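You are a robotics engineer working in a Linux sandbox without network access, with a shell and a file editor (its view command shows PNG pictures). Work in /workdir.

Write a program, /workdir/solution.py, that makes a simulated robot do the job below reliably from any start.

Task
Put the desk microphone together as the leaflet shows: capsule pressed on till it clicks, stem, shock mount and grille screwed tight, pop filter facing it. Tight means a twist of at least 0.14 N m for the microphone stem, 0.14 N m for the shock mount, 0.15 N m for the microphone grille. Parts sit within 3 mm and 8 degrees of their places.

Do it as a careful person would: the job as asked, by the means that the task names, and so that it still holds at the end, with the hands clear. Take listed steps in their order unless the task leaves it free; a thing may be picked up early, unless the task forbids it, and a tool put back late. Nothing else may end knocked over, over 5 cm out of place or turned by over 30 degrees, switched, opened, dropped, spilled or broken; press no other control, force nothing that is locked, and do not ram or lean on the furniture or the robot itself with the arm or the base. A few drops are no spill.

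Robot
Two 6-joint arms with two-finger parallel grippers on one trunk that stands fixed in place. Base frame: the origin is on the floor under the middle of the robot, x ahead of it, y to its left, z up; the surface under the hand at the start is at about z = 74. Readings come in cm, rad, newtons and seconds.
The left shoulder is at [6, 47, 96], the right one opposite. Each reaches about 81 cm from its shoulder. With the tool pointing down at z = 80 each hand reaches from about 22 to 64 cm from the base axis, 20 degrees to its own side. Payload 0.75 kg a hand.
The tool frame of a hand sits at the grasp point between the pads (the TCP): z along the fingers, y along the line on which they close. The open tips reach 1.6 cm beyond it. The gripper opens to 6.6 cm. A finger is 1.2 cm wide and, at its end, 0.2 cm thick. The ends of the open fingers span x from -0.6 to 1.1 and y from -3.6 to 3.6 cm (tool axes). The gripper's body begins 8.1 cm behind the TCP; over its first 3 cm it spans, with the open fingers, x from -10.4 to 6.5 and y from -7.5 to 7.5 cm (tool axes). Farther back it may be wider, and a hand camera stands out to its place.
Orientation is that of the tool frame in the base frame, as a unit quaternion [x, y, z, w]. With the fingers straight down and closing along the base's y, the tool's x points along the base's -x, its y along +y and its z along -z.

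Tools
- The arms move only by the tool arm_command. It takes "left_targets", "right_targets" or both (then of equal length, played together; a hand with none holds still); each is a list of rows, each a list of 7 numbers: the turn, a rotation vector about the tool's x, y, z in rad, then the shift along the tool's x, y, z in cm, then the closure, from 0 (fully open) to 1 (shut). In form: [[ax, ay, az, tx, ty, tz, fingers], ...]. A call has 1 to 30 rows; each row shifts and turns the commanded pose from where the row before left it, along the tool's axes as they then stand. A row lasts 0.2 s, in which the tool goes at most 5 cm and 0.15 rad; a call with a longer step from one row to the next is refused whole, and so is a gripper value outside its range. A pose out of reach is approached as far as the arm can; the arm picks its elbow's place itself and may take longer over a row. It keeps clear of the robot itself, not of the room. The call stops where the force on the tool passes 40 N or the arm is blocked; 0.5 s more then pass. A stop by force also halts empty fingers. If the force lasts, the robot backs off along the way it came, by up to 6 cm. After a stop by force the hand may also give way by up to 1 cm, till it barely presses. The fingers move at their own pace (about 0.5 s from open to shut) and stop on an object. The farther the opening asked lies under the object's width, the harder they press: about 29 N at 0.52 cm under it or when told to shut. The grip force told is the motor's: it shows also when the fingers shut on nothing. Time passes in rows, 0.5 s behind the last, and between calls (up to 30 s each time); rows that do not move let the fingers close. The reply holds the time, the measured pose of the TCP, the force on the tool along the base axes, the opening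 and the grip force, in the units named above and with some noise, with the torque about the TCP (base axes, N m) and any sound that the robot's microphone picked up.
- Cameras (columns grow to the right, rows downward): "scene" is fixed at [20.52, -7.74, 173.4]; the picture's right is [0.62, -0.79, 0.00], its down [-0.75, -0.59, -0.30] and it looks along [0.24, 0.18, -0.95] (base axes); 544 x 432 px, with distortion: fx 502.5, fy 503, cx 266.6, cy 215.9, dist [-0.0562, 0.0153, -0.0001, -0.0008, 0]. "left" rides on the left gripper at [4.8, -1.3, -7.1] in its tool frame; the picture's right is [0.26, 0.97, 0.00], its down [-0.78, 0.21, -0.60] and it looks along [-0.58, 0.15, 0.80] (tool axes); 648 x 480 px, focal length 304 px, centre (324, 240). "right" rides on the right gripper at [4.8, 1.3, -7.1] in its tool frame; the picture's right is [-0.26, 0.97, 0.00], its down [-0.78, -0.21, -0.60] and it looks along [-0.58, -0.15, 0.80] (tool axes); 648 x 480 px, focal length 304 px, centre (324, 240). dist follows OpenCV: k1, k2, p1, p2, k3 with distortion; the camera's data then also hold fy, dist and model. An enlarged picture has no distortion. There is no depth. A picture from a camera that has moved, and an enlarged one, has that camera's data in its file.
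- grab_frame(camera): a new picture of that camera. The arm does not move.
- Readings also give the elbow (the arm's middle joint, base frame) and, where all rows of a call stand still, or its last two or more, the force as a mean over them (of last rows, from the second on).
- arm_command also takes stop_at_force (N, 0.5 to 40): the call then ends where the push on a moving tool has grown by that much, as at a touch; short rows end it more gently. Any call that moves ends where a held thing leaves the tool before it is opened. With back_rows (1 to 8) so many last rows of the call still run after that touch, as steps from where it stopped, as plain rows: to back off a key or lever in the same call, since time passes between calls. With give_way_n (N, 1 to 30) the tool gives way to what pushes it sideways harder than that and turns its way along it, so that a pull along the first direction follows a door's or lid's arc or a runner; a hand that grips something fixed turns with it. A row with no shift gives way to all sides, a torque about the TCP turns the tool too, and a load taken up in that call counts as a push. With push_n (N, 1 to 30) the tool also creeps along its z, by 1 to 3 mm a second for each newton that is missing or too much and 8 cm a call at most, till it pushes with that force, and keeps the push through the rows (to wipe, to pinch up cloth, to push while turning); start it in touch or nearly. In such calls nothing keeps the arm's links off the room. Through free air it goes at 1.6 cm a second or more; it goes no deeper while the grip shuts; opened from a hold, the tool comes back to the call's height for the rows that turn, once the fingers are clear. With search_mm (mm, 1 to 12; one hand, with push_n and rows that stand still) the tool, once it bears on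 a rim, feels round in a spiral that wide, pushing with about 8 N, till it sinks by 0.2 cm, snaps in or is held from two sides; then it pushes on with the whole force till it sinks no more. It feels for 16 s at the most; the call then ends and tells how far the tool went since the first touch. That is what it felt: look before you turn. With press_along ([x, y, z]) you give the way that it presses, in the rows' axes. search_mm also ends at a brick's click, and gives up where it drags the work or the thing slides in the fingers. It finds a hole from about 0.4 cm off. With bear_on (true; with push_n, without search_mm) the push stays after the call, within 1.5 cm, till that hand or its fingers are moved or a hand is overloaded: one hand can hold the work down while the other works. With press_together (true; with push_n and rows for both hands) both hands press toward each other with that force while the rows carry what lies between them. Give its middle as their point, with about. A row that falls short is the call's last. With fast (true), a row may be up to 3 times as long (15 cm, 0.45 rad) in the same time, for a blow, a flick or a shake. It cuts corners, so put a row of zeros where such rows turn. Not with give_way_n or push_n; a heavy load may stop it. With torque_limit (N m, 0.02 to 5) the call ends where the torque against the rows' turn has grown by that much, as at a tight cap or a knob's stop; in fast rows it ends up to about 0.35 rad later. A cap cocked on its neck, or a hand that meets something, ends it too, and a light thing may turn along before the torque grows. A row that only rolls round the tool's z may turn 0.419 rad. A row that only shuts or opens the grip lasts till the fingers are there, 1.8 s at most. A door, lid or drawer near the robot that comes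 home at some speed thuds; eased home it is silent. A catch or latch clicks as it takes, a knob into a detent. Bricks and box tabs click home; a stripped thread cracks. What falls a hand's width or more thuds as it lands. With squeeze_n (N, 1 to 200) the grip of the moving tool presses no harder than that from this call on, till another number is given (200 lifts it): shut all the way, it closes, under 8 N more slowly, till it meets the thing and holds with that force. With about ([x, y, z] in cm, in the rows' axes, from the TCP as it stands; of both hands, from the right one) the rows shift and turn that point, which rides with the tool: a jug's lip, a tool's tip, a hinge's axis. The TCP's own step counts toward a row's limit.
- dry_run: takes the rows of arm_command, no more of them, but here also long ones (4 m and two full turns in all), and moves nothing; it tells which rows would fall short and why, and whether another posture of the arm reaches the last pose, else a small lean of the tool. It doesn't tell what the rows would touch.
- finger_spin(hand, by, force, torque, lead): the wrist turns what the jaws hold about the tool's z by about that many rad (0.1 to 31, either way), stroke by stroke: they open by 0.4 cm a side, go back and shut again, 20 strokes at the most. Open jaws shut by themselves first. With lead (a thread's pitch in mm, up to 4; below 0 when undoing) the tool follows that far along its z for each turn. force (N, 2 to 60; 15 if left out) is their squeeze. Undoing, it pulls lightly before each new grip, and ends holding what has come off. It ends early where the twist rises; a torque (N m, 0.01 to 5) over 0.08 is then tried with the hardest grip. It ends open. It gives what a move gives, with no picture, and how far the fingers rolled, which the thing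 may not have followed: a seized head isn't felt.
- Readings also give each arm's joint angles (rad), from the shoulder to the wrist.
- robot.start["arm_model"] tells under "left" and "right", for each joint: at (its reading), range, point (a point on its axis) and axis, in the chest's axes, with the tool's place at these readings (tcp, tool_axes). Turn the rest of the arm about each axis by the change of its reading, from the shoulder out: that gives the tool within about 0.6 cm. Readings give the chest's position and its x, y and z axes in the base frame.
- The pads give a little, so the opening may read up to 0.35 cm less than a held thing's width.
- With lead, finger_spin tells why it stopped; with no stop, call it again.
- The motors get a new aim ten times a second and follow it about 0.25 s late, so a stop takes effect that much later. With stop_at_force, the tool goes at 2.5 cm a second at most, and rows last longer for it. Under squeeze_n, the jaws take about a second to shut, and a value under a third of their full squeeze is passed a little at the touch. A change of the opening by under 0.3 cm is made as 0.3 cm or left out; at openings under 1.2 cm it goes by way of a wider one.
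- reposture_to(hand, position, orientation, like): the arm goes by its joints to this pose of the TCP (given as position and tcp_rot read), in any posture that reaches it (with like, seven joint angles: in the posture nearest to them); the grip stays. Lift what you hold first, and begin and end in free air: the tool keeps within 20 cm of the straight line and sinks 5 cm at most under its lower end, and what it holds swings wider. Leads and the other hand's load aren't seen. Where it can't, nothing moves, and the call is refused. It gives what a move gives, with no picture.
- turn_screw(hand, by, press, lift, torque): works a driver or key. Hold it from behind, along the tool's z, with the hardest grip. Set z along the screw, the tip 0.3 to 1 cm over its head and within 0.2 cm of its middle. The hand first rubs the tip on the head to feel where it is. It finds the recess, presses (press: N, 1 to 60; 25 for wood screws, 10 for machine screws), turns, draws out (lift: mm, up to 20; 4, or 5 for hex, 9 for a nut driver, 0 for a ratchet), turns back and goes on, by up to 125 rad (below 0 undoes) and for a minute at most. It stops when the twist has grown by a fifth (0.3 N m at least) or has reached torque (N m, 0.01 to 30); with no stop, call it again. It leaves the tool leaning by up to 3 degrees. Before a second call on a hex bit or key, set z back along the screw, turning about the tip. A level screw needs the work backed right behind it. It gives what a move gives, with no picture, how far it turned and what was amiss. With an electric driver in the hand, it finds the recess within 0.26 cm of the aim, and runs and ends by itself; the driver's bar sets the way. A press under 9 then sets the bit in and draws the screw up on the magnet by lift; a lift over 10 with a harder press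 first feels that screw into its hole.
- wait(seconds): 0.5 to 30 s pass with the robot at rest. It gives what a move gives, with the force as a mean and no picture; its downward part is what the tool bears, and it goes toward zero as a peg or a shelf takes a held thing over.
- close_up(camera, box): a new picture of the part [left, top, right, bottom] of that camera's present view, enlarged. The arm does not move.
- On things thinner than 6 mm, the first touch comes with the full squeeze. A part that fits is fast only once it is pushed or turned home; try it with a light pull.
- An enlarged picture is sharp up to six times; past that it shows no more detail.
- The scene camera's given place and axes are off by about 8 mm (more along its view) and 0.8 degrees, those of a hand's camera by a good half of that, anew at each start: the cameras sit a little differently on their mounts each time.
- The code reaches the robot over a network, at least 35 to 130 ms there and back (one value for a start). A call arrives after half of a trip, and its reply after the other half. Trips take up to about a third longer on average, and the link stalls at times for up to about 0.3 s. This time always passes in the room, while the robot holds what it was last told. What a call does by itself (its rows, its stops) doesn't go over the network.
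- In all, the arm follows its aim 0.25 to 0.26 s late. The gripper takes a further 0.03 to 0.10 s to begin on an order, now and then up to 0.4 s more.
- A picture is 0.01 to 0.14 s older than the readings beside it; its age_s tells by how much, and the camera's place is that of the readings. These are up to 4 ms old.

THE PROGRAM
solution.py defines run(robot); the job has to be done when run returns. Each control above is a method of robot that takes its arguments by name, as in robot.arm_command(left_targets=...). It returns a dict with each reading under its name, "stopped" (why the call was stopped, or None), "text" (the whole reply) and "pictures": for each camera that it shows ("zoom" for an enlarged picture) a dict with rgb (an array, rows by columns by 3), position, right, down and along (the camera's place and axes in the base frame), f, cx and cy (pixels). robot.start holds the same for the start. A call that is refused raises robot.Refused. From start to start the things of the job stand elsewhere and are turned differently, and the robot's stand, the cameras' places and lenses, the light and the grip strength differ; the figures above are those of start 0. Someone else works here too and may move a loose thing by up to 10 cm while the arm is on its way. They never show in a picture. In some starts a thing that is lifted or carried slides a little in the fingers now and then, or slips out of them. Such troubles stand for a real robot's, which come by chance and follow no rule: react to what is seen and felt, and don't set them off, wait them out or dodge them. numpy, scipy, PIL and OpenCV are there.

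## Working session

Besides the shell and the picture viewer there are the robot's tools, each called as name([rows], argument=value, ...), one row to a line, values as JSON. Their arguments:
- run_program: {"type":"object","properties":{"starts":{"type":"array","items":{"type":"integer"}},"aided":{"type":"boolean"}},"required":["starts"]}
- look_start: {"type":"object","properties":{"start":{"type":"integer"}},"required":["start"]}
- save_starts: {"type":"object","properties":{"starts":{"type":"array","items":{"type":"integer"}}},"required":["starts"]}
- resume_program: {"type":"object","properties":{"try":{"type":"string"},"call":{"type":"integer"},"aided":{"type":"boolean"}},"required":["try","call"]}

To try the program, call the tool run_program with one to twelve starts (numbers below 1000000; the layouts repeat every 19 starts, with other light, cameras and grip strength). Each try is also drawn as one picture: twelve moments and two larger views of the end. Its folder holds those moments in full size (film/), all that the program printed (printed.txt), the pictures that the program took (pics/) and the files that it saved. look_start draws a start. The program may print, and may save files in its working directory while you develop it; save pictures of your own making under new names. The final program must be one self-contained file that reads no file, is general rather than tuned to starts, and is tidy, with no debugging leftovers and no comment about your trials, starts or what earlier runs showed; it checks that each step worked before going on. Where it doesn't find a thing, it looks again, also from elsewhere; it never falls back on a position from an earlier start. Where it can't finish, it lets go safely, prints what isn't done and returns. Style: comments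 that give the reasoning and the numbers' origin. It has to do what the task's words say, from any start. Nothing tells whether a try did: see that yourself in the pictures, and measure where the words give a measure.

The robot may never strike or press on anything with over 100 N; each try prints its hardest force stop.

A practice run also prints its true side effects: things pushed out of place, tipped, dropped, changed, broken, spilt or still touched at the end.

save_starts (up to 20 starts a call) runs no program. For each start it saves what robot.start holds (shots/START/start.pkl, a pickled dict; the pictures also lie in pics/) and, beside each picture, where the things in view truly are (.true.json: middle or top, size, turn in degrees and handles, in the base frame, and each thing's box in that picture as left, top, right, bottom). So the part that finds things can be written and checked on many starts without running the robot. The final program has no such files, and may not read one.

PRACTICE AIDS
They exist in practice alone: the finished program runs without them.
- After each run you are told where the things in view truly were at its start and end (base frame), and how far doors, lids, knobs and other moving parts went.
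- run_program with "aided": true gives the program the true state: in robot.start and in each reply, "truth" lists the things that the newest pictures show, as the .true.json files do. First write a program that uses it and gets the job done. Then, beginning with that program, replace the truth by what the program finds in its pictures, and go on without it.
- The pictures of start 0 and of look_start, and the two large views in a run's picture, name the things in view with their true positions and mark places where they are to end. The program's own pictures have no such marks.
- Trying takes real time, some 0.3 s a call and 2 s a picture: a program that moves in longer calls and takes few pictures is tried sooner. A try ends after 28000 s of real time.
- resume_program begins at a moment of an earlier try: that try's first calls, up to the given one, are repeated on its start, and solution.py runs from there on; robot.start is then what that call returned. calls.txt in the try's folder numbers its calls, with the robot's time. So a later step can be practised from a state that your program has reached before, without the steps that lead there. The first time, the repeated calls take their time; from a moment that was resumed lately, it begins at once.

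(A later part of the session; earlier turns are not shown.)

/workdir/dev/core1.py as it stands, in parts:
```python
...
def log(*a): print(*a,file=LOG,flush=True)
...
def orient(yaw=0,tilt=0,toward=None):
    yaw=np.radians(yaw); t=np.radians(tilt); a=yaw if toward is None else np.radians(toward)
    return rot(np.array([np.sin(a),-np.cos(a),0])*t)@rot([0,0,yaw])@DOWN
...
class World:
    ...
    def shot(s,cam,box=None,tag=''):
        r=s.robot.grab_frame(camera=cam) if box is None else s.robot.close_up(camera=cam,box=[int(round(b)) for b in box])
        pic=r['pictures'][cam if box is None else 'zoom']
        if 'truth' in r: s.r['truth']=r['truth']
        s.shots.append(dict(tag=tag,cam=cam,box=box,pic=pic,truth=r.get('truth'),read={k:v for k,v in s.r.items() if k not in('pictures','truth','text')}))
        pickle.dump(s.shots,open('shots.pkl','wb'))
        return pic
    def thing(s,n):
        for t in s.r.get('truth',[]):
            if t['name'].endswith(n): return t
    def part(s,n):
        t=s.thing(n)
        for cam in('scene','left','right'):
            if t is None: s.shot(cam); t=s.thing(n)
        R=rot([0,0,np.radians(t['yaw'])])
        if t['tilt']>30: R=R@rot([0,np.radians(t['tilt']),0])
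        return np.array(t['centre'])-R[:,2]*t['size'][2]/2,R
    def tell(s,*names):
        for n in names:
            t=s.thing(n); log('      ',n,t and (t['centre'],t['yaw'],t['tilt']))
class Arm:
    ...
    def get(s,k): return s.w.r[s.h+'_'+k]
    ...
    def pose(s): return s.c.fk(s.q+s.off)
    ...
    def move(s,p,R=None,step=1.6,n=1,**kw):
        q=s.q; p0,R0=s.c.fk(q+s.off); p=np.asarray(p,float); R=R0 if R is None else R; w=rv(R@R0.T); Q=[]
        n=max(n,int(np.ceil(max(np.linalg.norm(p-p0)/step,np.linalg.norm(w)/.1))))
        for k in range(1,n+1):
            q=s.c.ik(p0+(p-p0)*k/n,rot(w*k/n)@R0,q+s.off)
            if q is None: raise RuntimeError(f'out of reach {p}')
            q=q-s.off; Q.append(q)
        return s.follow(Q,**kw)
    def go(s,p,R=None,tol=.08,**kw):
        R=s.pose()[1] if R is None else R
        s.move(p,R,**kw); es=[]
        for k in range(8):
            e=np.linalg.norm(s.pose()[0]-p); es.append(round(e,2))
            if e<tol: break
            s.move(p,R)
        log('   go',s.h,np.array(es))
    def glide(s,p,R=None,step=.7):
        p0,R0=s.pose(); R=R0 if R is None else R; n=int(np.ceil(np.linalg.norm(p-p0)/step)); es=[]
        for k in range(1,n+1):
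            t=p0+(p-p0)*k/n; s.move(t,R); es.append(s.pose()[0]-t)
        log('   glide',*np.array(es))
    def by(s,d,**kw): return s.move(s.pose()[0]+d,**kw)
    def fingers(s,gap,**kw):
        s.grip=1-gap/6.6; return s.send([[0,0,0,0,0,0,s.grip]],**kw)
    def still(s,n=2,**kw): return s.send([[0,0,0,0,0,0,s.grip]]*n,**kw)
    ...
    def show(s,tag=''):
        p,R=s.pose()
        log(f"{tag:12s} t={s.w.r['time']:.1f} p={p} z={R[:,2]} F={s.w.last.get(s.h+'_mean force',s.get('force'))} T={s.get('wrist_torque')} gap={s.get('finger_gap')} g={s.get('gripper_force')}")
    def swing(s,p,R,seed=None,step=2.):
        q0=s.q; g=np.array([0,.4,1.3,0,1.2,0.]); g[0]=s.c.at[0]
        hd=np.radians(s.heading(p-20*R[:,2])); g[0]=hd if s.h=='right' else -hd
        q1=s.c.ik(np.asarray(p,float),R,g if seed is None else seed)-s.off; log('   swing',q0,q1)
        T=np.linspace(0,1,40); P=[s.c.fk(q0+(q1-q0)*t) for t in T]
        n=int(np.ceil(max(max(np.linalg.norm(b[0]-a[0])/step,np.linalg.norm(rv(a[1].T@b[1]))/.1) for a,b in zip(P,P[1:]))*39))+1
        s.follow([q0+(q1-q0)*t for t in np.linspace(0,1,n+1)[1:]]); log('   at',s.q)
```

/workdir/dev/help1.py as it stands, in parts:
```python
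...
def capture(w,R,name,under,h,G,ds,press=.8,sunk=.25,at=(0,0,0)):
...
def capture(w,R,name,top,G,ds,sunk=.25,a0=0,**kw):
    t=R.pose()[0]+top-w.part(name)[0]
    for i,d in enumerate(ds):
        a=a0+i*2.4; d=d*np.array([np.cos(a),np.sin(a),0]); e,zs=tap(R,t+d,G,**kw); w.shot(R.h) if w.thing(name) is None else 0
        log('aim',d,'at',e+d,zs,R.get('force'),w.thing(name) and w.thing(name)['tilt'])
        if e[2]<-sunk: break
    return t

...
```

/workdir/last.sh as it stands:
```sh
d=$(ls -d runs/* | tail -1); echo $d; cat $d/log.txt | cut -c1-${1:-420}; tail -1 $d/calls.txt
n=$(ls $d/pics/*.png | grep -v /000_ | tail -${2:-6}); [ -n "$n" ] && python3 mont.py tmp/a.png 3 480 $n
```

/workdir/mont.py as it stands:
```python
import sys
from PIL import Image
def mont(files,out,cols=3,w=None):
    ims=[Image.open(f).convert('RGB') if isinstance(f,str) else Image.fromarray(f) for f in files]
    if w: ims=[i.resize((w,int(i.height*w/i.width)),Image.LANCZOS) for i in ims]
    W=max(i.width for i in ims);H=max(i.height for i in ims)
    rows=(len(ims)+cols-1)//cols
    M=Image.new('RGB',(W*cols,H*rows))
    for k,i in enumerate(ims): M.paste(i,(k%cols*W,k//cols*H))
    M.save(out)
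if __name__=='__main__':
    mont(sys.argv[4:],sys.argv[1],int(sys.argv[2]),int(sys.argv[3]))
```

View /workdir/tmp/a.png

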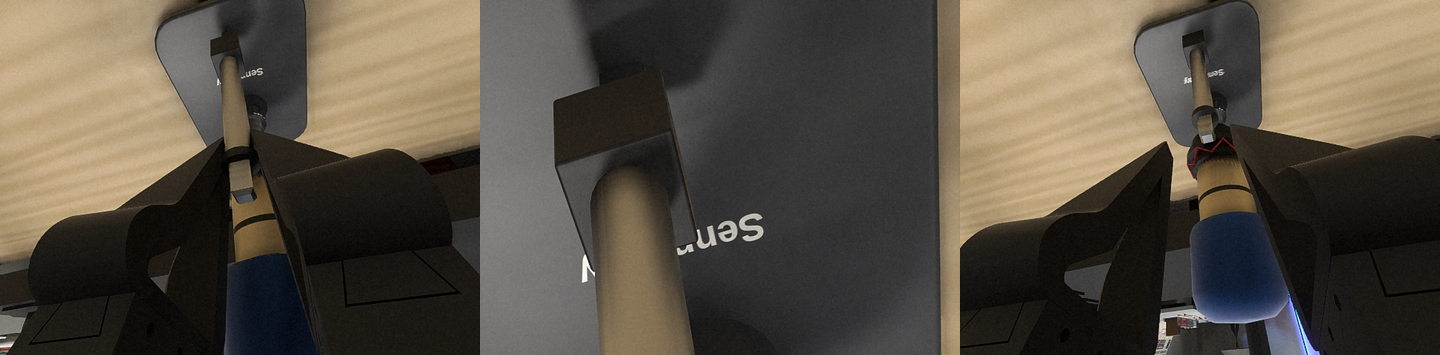

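```bash
cd /workdir; cat > dev/exp1.py <<'E'
def run(robot):
    w=World(robot,1); L,R=w.L,w.R; R.still(); w.shot('right'); R.by([0,-3,4]); w.shot('scene')
    o,Q=w.part('filter'); G=orient(104,10); p=o+UP*9.6-G[:,0]*.5; seed=np.array([.8,.4,1.2,0,1.7,-1.1])
    R.swing(p+UP*10,G,seed); R.fingers(3); R.move(p-G[:,2]*4,G); w.shot('right'); R.glide(p,G,step=1); R.fingers(0); R.show('grip'); w.tell('filter','board')
    for k in range(1,6): R.move(p+UP*.5*k,G); R.show('lift'); w.tell('filter')
    R.by([0,0,3]); w.shot('right'); w.tell('filter','board')
    bo,bQ=w.part('post'); top=bo+bQ@[0,0,11.7]; G=orient(85,10)
    R.swing(np.r_[top[:2]+[3,-8],98],G,seed); w.shot('right'); R.move(np.r_[top[:2],99],G); w.shot('right')
    for k in range(2):
        o,Q=w.part('filter'); R.go(R.pose()[0]+top+UP*.5-o,G,tol=.1); w.tell('filter')
    w.shot('right')
    t=capture(w,R,'filter',top,G,[.4,.35,.3,.25,.2,.15,.1,.05,0],depth=.6,sunk=.35)
    p=R.pose()[0]
    for k in range(1,9):
        R.move(p-UP*.2*k,G,press=True); log(k,R.pose()[0]-t,R.get('force'),w.thing('filter')['centre'],w.thing('filter')['tilt'],w.thing('filter')['yaw'])
        if R.pose()[0][2]-(p[2]-.2*k)>.5: break
    R.fingers(3); R.by(UP*4); w.shot('right'); w.tell('post','base','filter'); R.by([-5,-15,0]); w.shot('scene')
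    log(w.r['truth'])
E
cat dev/core1.py dev/help1.py dev/exp1.py > solution.py
```

```text
(no output)
```

resume_program(try="043_start1", call=646, aided=true)

```text
start 1: the program ran to its end; ended at 1124 s after 64 calls; force stops 0; side effects: none; picture: runs/044_start1/film.png
truly, at the start (base frame, cm): microphone base middle [43.3, -2.9, 75.6], turned 86.0 degrees; microphone body middle [62.6, -7.8, 78.6], turned 104.0 degrees; foam windshield middle [41.4, -15.4, 76.8], turned -94.0 degrees; pop filter post middle [52.8, -16.1, 81.0], turned -76.0 degrees; pop filter middle [54.8, -24.3, 80.2], turned -76.0 degrees; microphone stem middle [48.9, 17.6, 75.2], turned 83.0 degrees; shock mount middle [67.9, 20.7, 76.2], turned -75.0 degrees; microphone capsule middle [54.7, -4.5, 74.9], turned -64.0 degrees; microphone grille middle [41.7, 11.9, 76.2], turned -143.0 degrees; peg board middle [54.0, -20.9, 75.2], turned -76.0 degrees; red sign letter middle [47.5, 26.0, 77.6], turned -98.0 degrees
truly, at the end (base frame, cm): microphone base middle [37.1, -7.3, 75.6], turned 85.0 degrees; microphone body middle [35.5, -7.1, 86.1], turned 59.0 degrees; foam windshield middle [35.5, -7.0, 92.4], turned -82.0 degrees; pop filter post middle [42.1, -7.8, 81.1], turned 85.0 degrees; pop filter middle [42.1, -7.8, 90.5], turned -95.0 degrees; microphone stem middle [35.5, -7.1, 78.5], turned -180.0 degrees; shock mount middle [35.5, -7.1, 82.1], turned -155.0 degrees; peg board middle [53.7, -21.1, 75.2], turned -77.0 degrees; pink sign letter middle [48.0, 35.5, 77.6], turned -75.0 degrees; red sign letter middle [47.5, 26.0, 77.6], turned -98.0 degrees; purple sign letter middle [47.5, 45.0, 77.6], turned -102.0 degrees; orange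 sign letter middle [48.0, 54.5, 77.6], turned 80.0 degrees; microphone leaflet middle [78.4, -13.7, 87.3], turned -95.0 degrees
```

```bash
cd /workdir; sh last.sh 220 6
```

```text
runs/044_start1
   swing [ 0.66  0.85  0.68  0.3   1.86 -2.37] [ 0.35  0.66  0.95  0.24  1.52 -1.48]
   at [ 0.35  0.66  0.94  0.24  1.53 -1.48]
   glide [ 0.02 -0.11  0.07] [ 0.05 -0.01  0.  ] [-0.03 -0.07  0.02] [-0.04  0.07  0.06]
grip         t=1083.9 p=[ 54.79 -23.7   84.96] z=[-0.04  0.17 -0.98] F=[-2.42, -1.04, 0.16] T=[0.01, -0.05, 0.01] gap=0.67 g=33.4
       filter ([54.8, -24.3, 80.2], -76.0, 1)
       board ([54.0, -20.9, 75.2], -75.0, 0)
lift         t=1084.6 p=[ 54.5  -23.89  85.31] z=[-0.05  0.16 -0.99] F=[1.5, 0.3, -1.8] T=[0.0, -0.06, -0.04] gap=0.67 g=32.9
       filter ([54.4, -24.5, 80.6], -76.0, 1)
lift         t=1085.4 p=[ 54.47 -23.93  85.7 ] z=[-0.05  0.16 -0.99] F=[0.3, -0.8, -0.5] T=[0.04, -0.08, -0.03] gap=0.67 g=32.9
       filter ([54.4, -24.6, 81.0], -76.0, 0)
lift         t=1086.1 p=[ 54.57 -23.86  86.42] z=[-0.05  0.17 -0.98] F=[1.0, 0.2, -1.9] T=[0.04, -0.05, -0.01] gap=0.67 g=32.6
       filter ([54.5, -24.5, 81.7], -76.0, 0)
lift         t=1086.9 p=[ 54.7  -23.84  87.1 ] z=[-0.04  0.17 -0.98] F=[4.1, 0.7, -0.9] T=[-0.01, 0.07, 0.02] gap=0.67 g=33.4
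       filter ([54.7, -24.4, 82.4], -76.0, 1)
lift         t=1087.7 p=[ 54.68 -23.96  87.3 ] z=[-0.04  0.17 -0.98] F=[1.9, 1.0, -1.6] T=[0.03, -0.08, -0.05] gap=0.67 g=32.4
       filter ([54.6, -24.5, 82.6], -76.0, 1)
       filter ([54.6, -24.6, 85.6], -76.0, 1)
       board ([53.7, -21.1, 75.2], -77.0, 0)
   swing [ 0.35  0.68  1.07  0.24  1.38 -1.51] [ 0.59  0.42  1.26  0.2   1.36 -0.92]
   at [ 0.59  0.42  1.25  0.2   1.37 -0.93]
   go right [0.17 0.13 0.13 0.07]
       filter ([42.1, -7.7, 92.5], -95.0, 1)
   go right [0.16 0.12 0.14 0.02]
       filter ([42.1, -7.8, 92.5], -95.0, 0)
aim [0.4 0.  0. ] at [0.45 0.08 0.06] [0.47 0.17 0.05 0.06] [1.5, 0.4, 12.2] 1
aim [-0.26  0.24  0.  ] at [-0.18  0.41  0.08] [0.58 0.18 0.1  0.08] [2.1, 0.8, 2.9] 0
aim [ 0.03 -0.3   0.  ] at [ 0.02 -0.28  0.07] [0.57 0.24 0.08 0.07] [-0.1, -0.4, 5.8] 0
aim [0.15 0.2  0.  ] at [ 0.11  0.19 -1.01] [ 0.27 -0.02 -0.3  -0.59 -1.01] [0.6, 1.0, 1.2] 0
1 [ 0.11  0.24 -1.18] [1.5, 0.4, 1.0] [42.2, -7.6, 90.7] 0 -95.0
2 [ 0.11  0.21 -1.42] [1.2, 0.4, 3.4] [42.2, -7.6, 90.5] 0 -95.0
3 [ 0.16  0.25 -1.42] [2.0, 2.4, 8.1] [42.2, -7.6, 90.5] 0 -95.0
4 [ 0.22  0.31 -1.44] [0.6, 0.2, 12.5] [42.2, -7.5, 90.5] 0 -95.0
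5 [ 0.26  0.36 -1.44] [-0.4, -0.2, 12.2] [42.3, -7.5, 90.5] 0 -95.0
       post ([42.1, -7.8, 81.1], 85.0, 0)
       base ([37.1, -7.3, 75.6], 85.0, 0)
       filter ([42.1, -7.8, 90.5], -95.0, 0)
[{'name': 'microphone base', 'centre': [37.1, -7.3, 75.6], 'size': [11.0, 14.3, 3.2], 'yaw': 85.0, 'tilt': 0, 'foot_top_z': [74.0, 77.2]}, {'name': 'microphone body', 'centre': [35.5, -7.1, 86.1], 'size': [4.2, 4.2, 9.2]
710 1124.0 s grab_frame
```

View /workdir/tmp/a.png

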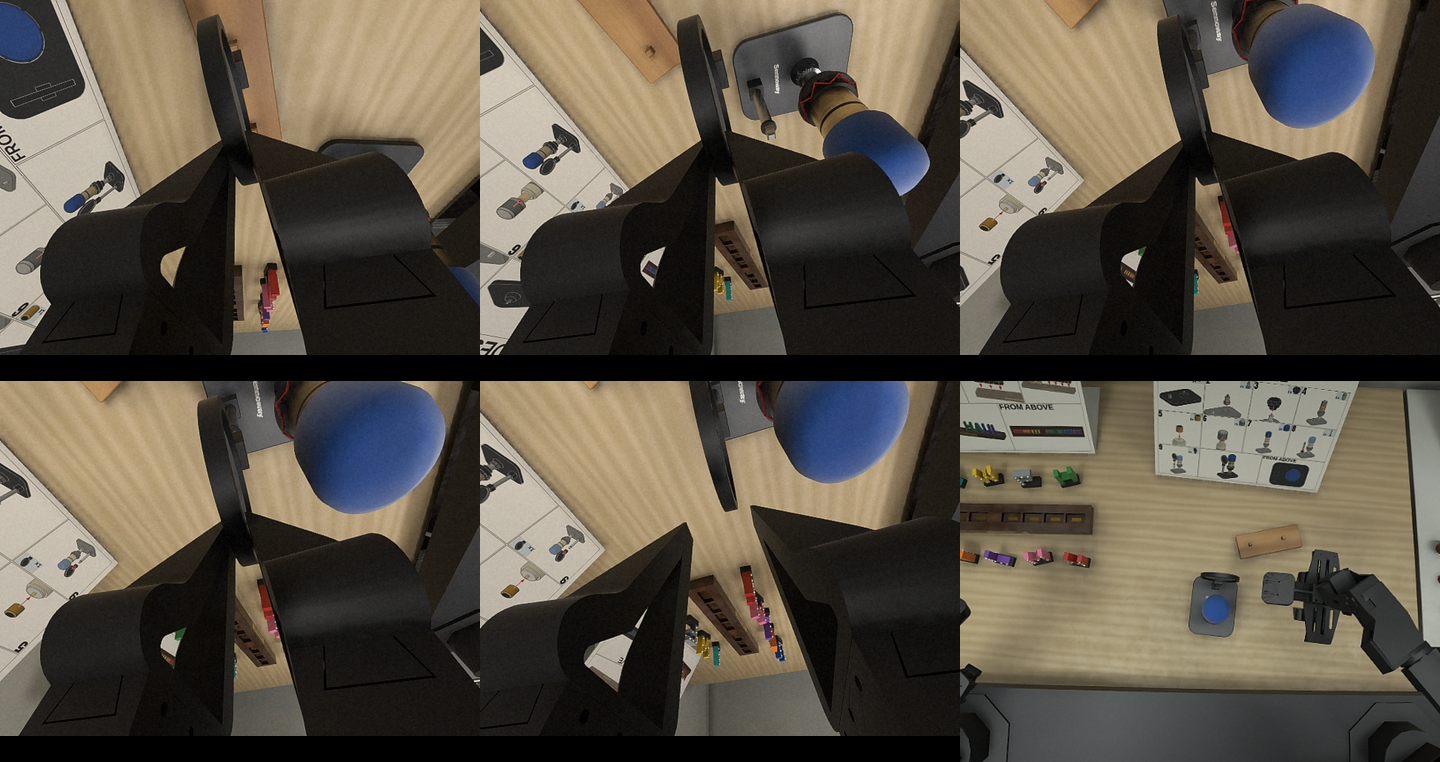

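```bash
cd /workdir; cat > tmp/t.py <<'E'
import pickle,numpy as np
np.set_printoptions(suppress=True,linewidth=200,precision=3)
for st in (0,5):
  s=pickle.load(open(f'shots/{st}/start.pkl','rb'))
  for h in ('left','right')[st//5:]:
    m=s['arm_model'][h]
    print(h)
    for i in range(7): print(m['at'][i],m['range'][i],m['point'][i],m['axis'][i])
    print(m['tcp'],m['tool_axes'])
  print({k:v for k,v in s.items() if k not in('pictures','arm_model','text','truth')})
S=pickle.load(open('runs/007_start2/shots.pkl','rb'))
for s in S[:3]: print(s['box'],s['pic']['rgb'].shape,{k:v for k,v in s['pic'].items() if k!='rgb'})
S=pickle.load(open('runs/043_start1/shots.pkl','rb'))
for s in S[-3:-1]: print(s['box'],s['pic']['rgb'].shape,{k:v for k,v in s['pic'].items() if k!='rgb'})
for st in range(19):
  s=pickle.load(open(f'shots/{st}/start.pkl','rb')); p=s['pictures']['scene']; print(st,p['position'],p['along'],round(p['f']),p['rgb'].shape[:2],s['chest position'],s['left_position'],s['right_position'])
E
python3 tmp/t.py
```

```text
left
0.58835 [-3.05433, 3.05433] [6.0, 47.0, -4.8] [0.0, 0.0, -1.0]
0.04625 [-1.81514, 1.22173] [6.0, 47.0, 0.0] [0.5551, 0.8318, 0.0]
0.0 [0.0, 0.0] [6.0, 47.0, 0.0] [0.0, 0.0, 0.0]
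1.73364 [0.03491, 3.10669] [12.1, 42.93, 29.69] [0.5551, 0.8318, 0.0]
0.00052 [-3.05433, 3.05433] [28.37, 32.07, 25.54] [-0.8137, 0.543, 0.2075]
1.37706 [-1.8326, 2.19911] [36.51, 26.64, 23.47] [0.555, 0.8319, -0.0005]
0.58486 [-3.05433, 3.05433] [36.37, 26.73, 12.99] [0.0131, -0.0081, 0.9999]
[36.26, 26.8, 3.5] [[-0.9999, 0.0026, 0.0123], [0.0027, 1.0, 0.0081], [-0.0123, 0.0081, -0.9999]]
right
1.06273 [-3.05433, 3.05433] [6.0, -47.0, -4.81] [0.0, 0.0, 1.0]
0.32097 [-1.81514, 1.22173] [6.0, -47.0, 0.0] [-0.8736, 0.4866, 0.0]
0.0 [0.0, 0.0] [6.0, -47.0, 0.0] [0.0, 0.0, 0.0]
1.12277 [0.03491, 3.10669] [13.36, -33.79, 26.59] [-0.8736, 0.4866, 0.0]
-0.00035 [-3.05433, 3.05433] [23.01, -16.46, 29.12] [0.4826, 0.8666, 0.1267]
1.71461 [-1.8326, 2.19911] [27.83, -7.79, 30.39] [-0.8736, 0.4866, -0.0004]
1.05715 [-3.05433, 3.05433] [27.75, -7.95, 19.92] [-0.0077, -0.0148, -0.9999]
[27.69, -8.09, 10.42] [[-1.0, -0.0047, 0.007], [-0.0048, 0.9999, -0.0147], [-0.0069, -0.0148, -0.9999]]
{'stopped': None, 'time': 0.0, 'left_position': [36.25, 26.8, 99.5], 'left_tcp_rot': [0.002, 1.0, 0.004, -0.006], 'left_force': [0.7, 1.2, -0.3], 'left_wrist_torque': [0.01, 0.01, 0.01], 'left_finger_gap': 6.6, 'left_gripper_force': 0.0, 'left_joint angles': [0.588, 0.045, 0.0, 1.733, 0.0, 1.377, 0.585], 'left_elbow': [12.1, 42.89, 125.7], 'right_position': [27.7, -8.09, 106.42], 'right_tcp_rot': [-0.003, 1.0, -0.007, -0.004], 'right_force': [0.1, 0.1, -0.6], 'right_wrist_torque': [0.0, 0.01, 0.02], 'right_finger_gap': 6.6, 'right_gripper_force': 0.0, 'right_joint angles': [1.063, 0.321, 0.0, 1.122, 0.0, 1.714, 1.058], 'right_elbow': [13.4, -33.8, 122.61], 'chest position': [-0.01, -0.02, 96.0], 'chest axes': [[1.0, 0.0, 0.0], [0.0, 1.0, 0.0], [0.0, 0.0, 1.0]]}
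right
0.73566 [-3.05433, 3.05433] [6.0, -47.0, -4.81] [0.0, 0.0, 1.0]
0.23178 [-1.81514, 1.22173] [6.0, -47.0, 0.0] [-0.6711, 0.7414, 0.0]
0.0 [0.0, 0.0] [6.0, -47.0, 0.0] [0.0, 0.0, 0.0]
1.45124 [0.03491, 3.10669] [15.41, -38.49, 27.83] [-0.6711, 0.7414, 0.0]
0.00105 [-3.05433, 3.05433] [30.14, -25.15, 25.59] [0.7367, 0.6669, -0.112]
1.47445 [-1.8326, 2.19911] [37.51, -18.48, 24.47] [-0.671, 0.7415, 0.0011]
0.73077 [-3.05433, 3.05433] [37.38, -18.58, 14.0] [-0.0126, -0.0099, -0.9999]
[37.26, -18.68, 4.5] [[-0.9999, -0.0039, 0.0118], [-0.004, 0.9999, -0.0099], [-0.0118, -0.0099, -0.9999]]
{'stopped': None, 'time': 0.0, 'left_position': [33.4, 11.4, 101.67], 'left_tcp_rot': [0.002, 1.0, 0.007, -0.005], 'left_force': [0.1, 0.6, -0.1], 'left_wrist_torque': [0.02, -0.02, 0.01], 'left_finger_gap': 6.6, 'left_gripper_force': 0.0, 'left_joint angles': [0.915, 0.328, 0.0, 1.272, 0.0, 1.56, 0.911], 'left_elbow': [15.31, 34.89, 122.5], 'right_position': [37.26, -18.67, 100.49], 'right_tcp_rot': [-0.002, 1.0, -0.005, -0.006], 'right_force': [0.0, -0.2, 0.4], 'right_wrist_torque': [0.0, 0.02, -0.01], 'right_finger_gap': 6.6, 'right_gripper_force': 0.1, 'right_joint angles': [0.737, 0.232, 0.0, 1.452, 0.002, 1.475, 0.731], 'right_elbow': [15.42, -38.5, 123.82], 'chest position': [0.0, -0.01, 95.99], 'chest axes': [[1.0, 0.0, 0.0], [0.0, 1.0, 0.0], [0.0, 0.0, 1.0]]}
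None (432, 544, 3) {'position': array([ 25.11, -68.03, 131.16]), 'right': array([ 0.953, -0.304,  0.   ]), 'down': array([-0.153, -0.478, -0.865]), 'along': array([ 0.263,  0.824, -0.502]), 'f': 517.9, 'cx': 266.6, 'cy': 215.9, 'fy': 518.5, 'dist': array([-0.056,  0.015, -0.   , -0.001,  0.   ]), 'model': 'radial', 'age_s': 0.104}
None (432, 544, 3) {'position': array([ 25.11, -68.03, 131.16]), 'right': array([ 0.953, -0.304,  0.   ]), 'down': array([-0.153, -0.478, -0.865]), 'along': array([ 0.263,  0.824, -0.502]), 'f': 517.9, 'cx': 266.6, 'cy': 215.9, 'fy': 518.5, 'dist': array([-0.056,  0.015, -0.   , -0.001,  0.   ]), 'model': 'radial', 'age_s': 0.122}
[274.15  240.621 370.15  317.421] (435, 544, 3) {'position': array([ 25.11, -68.03, 131.16]), 'right': array([ 0.953, -0.304,  0.   ]), 'down': array([-0.153, -0.478, -0.865]), 'along': array([ 0.263,  0.824, -0.502]), 'f': 2919.6, 'cx': -41.9, 'cy': -139.2, 'age_s': 0.092}
None (480, 648, 3) {'position': array([ 48.63, -10.  ,  92.28]), 'right': array([-0.324, -0.945,  0.043]), 'down': array([-0.489,  0.206,  0.848]), 'along': array([-0.81 ,  0.254, -0.529]), 'f': 304.0, 'cx': 324.0, 'cy': 240.0, 'age_s': 0.036}
[260, 20, 420, 140] (480, 648, 3) {'position': array([ 48.63, -10.  ,  92.28]), 'right': array([-0.324, -0.945,  0.042]), 'down': array([-0.489,  0.206,  0.848]), 'along': array([-0.81 ,  0.254, -0.529]), 'f': 1216.1, 'cx': 260.0, 'cy': 880.0, 'age_s': 0.029}
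0 [ 20.52  -7.74 173.4 ] [ 0.237  0.185 -0.954] 502 (432, 544) [-0.01, -0.02, 96.0] [36.25, 26.8, 99.5] [27.7, -8.09, 106.42]
1 [ 31.54  -2.43 172.51] [ 0.143  0.004 -0.99 ] 451 (432, 544) [0.0, -0.01, 96.01] [27.39, 9.1, 107.94] [36.41, -20.31, 102.07]
2 [ 25.11 -68.03 131.16] [ 0.263  0.824 -0.502] 518 (432, 544) [0.02, 0.01, 96.01] [32.49, 13.8, 105.51] [36.87, -19.44, 101.21]
3 [ 16.39 -29.04 164.32] [ 0.263  0.259 -0.929] 449 (432, 544) [-0.01, 0.01, 96.0] [28.57, 4.19, 107.9] [42.52, -31.58, 100.07]
4 [ 16.99   6.71 202.1 ] [ 0.262 -0.089 -0.961] 557 (432, 544) [0.0, 0.0, 96.0] [33.63, 10.56, 102.9] [36.87, -19.52, 99.95]
5 [ 17.27 -11.96 176.27] [ 0.231 -0.025 -0.973] 376 (432, 544) [0.0, -0.01, 95.99] [33.4, 11.4, 101.67] [37.26, -18.67, 100.49]
6 [ 22.9   14.52 167.21] [ 0.291 -0.175 -0.94 ] 447 (432, 544) [0.01, -0.01, 96.0] [26.05, 12.56, 107.02] [32.17, -14.63, 104.74]
7 [ 28.05 -29.15 168.76] [ 0.164  0.267 -0.95 ] 485 (432, 544) [-0.01, -0.0, 95.99] [35.25, 1.52, 102.23] [33.8, -32.59, 99.35]
8 [ 31.6   53.08 152.45] [ 0.156 -0.666 -0.729] 389 (432, 544) [-0.0, 0.0, 96.0] [31.33, 16.42, 107.66] [35.77, -67.56, 100.55]
9 [ 28.27 -18.05 167.97] [ 0.196  0.196 -0.961] 508 (432, 544) [0.01, -0.01, 95.98] [33.76, 10.12, 104.39] [32.2, -14.39, 104.42]
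10 [ 30.41  -4.67 174.47] [ 0.181  0.119 -0.976] 522 (432, 544) [-0.01, -0.0, 95.98] [31.1, 16.88, 105.76] [28.0, -6.93, 105.63]
11 [ 31.46 -16.14 174.63] [ 0.119  0.067 -0.991] 393 (432, 544) [0.01, 0.0, 96.0] [28.63, 3.61, 107.79] [42.25, -32.16, 104.8]
12 [ 25.83 -18.91 176.67] [ 0.162  0.15  -0.975] 449 (432, 544) [-0.0, 0.01, 96.01] [34.61, 6.48, 97.82] [34.61, -23.39, 103.17]
13 [ 18.21 -11.66 173.76] [ 0.267  0.077 -0.961] 413 (432, 544) [0.0, -0.0, 95.99] [32.73, 13.28, 101.93] [27.34, -9.24, 105.77]
14 [ 30.41 -26.08 172.67] [ 0.101  0.326 -0.94 ] 477 (432, 544) [-0.01, -0.01, 95.99] [37.3, 18.7, 98.17] [38.81, -15.14, 95.24]
15 [ 24.37   8.9  169.9 ] [ 0.209 -0.269 -0.94 ] 475 (432, 544) [0.0, -0.02, 96.01] [28.3, 5.34, 104.9] [35.65, -21.79, 107.2]
16 [ 18.9   11.76 188.86] [ 0.169 -0.003 -0.986] 382 (432, 544) [-0.0, -0.01, 96.0] [38.44, 62.89, 96.84] [39.75, -36.57, 100.64]
17 [ 27.42 -11.12 170.01] [ 0.141  0.076 -0.987] 389 (432, 544) [-0.01, -0.0, 95.99] [34.24, 8.37, 102.35] [37.26, -25.54, 107.23]
18 [-24.57 -82.81 220.75] [ 0.421  0.437 -0.795] 557 (432, 544) [-0.0, -0.0, 95.99] [28.77, 2.38, 106.9] [42.63, -34.17, 102.23]
```

```bash
cd /workdir; df -h . | tail -1; du -sh runs; ls runs/044_start1 runs/044_start1/pics | head -30; head -3 runs/044_start1/calls.txt; python3 - <<'E'
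import pickle
print({tuple(sorted(pickle.load(open(f'shots/{s}/start.pkl','rb'))['pictures'][c].keys())) for s in range(19) for c in('left','right')})
print({round(pickle.load(open(f'shots/{s}/start.pkl','rb'))['pictures'][c]['f']) for s in range(19) for c in('left','right')})
S=pickle.load(open('runs/044_start1/shots.pkl','rb'))
for t in S[-1]['truth']: print(t)
E
grep -h ">>" runs/*/log.txt | sed 's/[0-9.-]\+/N/g' | cut -c1-230 | sort | uniq -c | sort -rn | head -14
```

```text
/dev/vda        252G  2.0G   80G   3% /
545M	runs
runs/044_start1:
calls.txt
film
film.png
log.txt
pics
printed.txt
shots.pkl
solution.py

runs/044_start1/pics:
721_right.json
721_right.png
723_right.json
723_right.png
725_scene.json
725_scene.png
729_right.json
729_right.png
741_right.json
741_right.png
743_right.json
743_right.png
745_right.json
745_right.png
754_right.json
754_right.png
783_right.json
783_right.png
785_scene.json
1 1.8 s arm_command
2 4.9 s arm_command
3 5.9 s arm_command
{('age_s', 'along', 'cx', 'cy', 'down', 'f', 'position', 'rgb', 'right')}
{304}
{'name': 'microphone base', 'centre': [37.1, -7.3, 75.6], 'size': [11.0, 14.3, 3.2], 'yaw': 85.0, 'tilt': 0, 'foot_top_z': [74.0, 77.2]}
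{'name': 'microphone body', 'centre': [35.5, -7.1, 86.1], 'size': [4.2, 4.2, 9.2], 'yaw': 59.0, 'tilt': 0, 'foot_top_z': [81.6, 90.7]}
{'name': 'foam windshield', 'centre': [35.5, -7.0, 92.4], 'size': [5.7, 5.7, 5.6], 'yaw': -82.0, 'tilt': 0, 'foot_top_z': [89.6, 95.2]}
{'name': 'pop filter post', 'centre': [42.1, -7.8, 81.1], 'size': [1.8, 1.8, 11.7], 'yaw': 85.0, 'tilt': 0, 'foot_top_z': [75.3, 87.0]}
{'name': 'pop filter', 'centre': [42.1, -7.8, 90.5], 'size': [8.0, 1.8, 10.0], 'yaw': -95.0, 'tilt': 0, 'foot_top_z': [85.5, 95.5]}
{'name': 'shock mount', 'centre': [35.5, -7.1, 82.1], 'size': [5.8, 5.8, 4.4], 'yaw': -155.0, 'tilt': 0, 'foot_top_z': [79.9, 84.3]}
{'name': 'peg board', 'centre': [53.7, -21.1, 75.2], 'size': [16.0, 6.0, 2.5], 'yaw': -77.0, 'tilt': 0, 'foot_top_z': [74.0, 76.5]}
{'name': 'pink sign letter', 'centre': [48.0, 35.5, 77.6], 'size': [4.8, 2.4, 7.2], 'yaw': -75.0, 'tilt': 0, 'foot_top_z': [74.0, 81.2]}
{'name': 'red sign letter', 'centre': [47.5, 26.0, 77.6], 'size': [4.8, 2.4, 7.2], 'yaw': -98.0, 'tilt': 0, 'foot_top_z': [74.0, 81.2]}
{'name': 'purple sign letter', 'centre': [47.5, 45.0, 77.6], 'size': [4.8, 2.4, 7.2], 'yaw': -102.0, 'tilt': 0, 'foot_top_z': [74.0, 81.2]}
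{'name': 'orange sign letter', 'centre': [48.0, 54.5, 77.6], 'size': [4.8, 2.4, 7.2], 'yaw': 80.0, 'tilt': 0, 'foot_top_z': [74.0, 81.2]}
{'name': 'microphone leaflet', 'centre': [78.4, -13.7, 87.3], 'size': [42.0, 19.3, 26.5], 'yaw': -95.0, 'tilt': 0, 'foot_top_z': [74.0, 100.5]}
     34    >> N {'stops so far': N}
     11    >> N {'left hand out of reach, approached as far as the arm can': 'row N (row N: the arm would meet the other arm; short by N cm and N rad)'}
      7    >> N {'fingers rolled': N, 'strokes': N}
      5    >> N {'stopped': 'the twist at the wrist rose to the torque asked for', 'fingers rolled': N, 'strokes': N}
      5    >> N {'stopped': "stopped in row N (right hand): the force on the tool changed by as much as was asked; the commanded pose now lies on the row's line, as far along as the tool got"}
      3    >> N {'stopped': 'stopped in row N (right hand): the force on the tool passed its limit at N N (the readings are from after the stop); the commanded pose is now the measured one'}
      2    >> N {'stopped': 'stopped in row N (right hand): the arm was blocked; the commanded pose is now the measured one'}
      2    >> N {'stopped': 'stopped in row N (right hand): the arm was blocked (hand on the other arm); the commanded pose is now the measured one', 'stopped in row N (right hand)': 'the arm was blocked (hand on the other arm); the comma
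      2    >> N {'stopped': "stopped in row N (left hand): the force on the tool changed by as much as was asked; the commanded pose now lies on the row's line, as far along as the tool got"}
      1    >> N {'stopped': 'the grip shut on nothing', 'fingers rolled': N, 'strokes': N}
      1    >> N {'stopped': 'stopped in row N (right hand): the torque grew by the amount asked; the commanded pose is now the measured one'}
      1    >> N {'stopped': 'stopped in row N (right hand): the held thing left the tool; the commanded pose is now the measured one'}
      1    >> N {'stopped': 'stopped in row N (right hand): the arm was blocked; the commanded pose is now the measured one', 'stops so far': N, 'stopped in row N (right hand)': 'the arm was blocked; the commanded pose is now the measured
      1    >> N {'stopped': 'stopped in row N (right hand): it sank and bears again, or is held from two sides; the commanded pose is now the measured one', 'the right tool went since the first touch': [N, N, N]}
```

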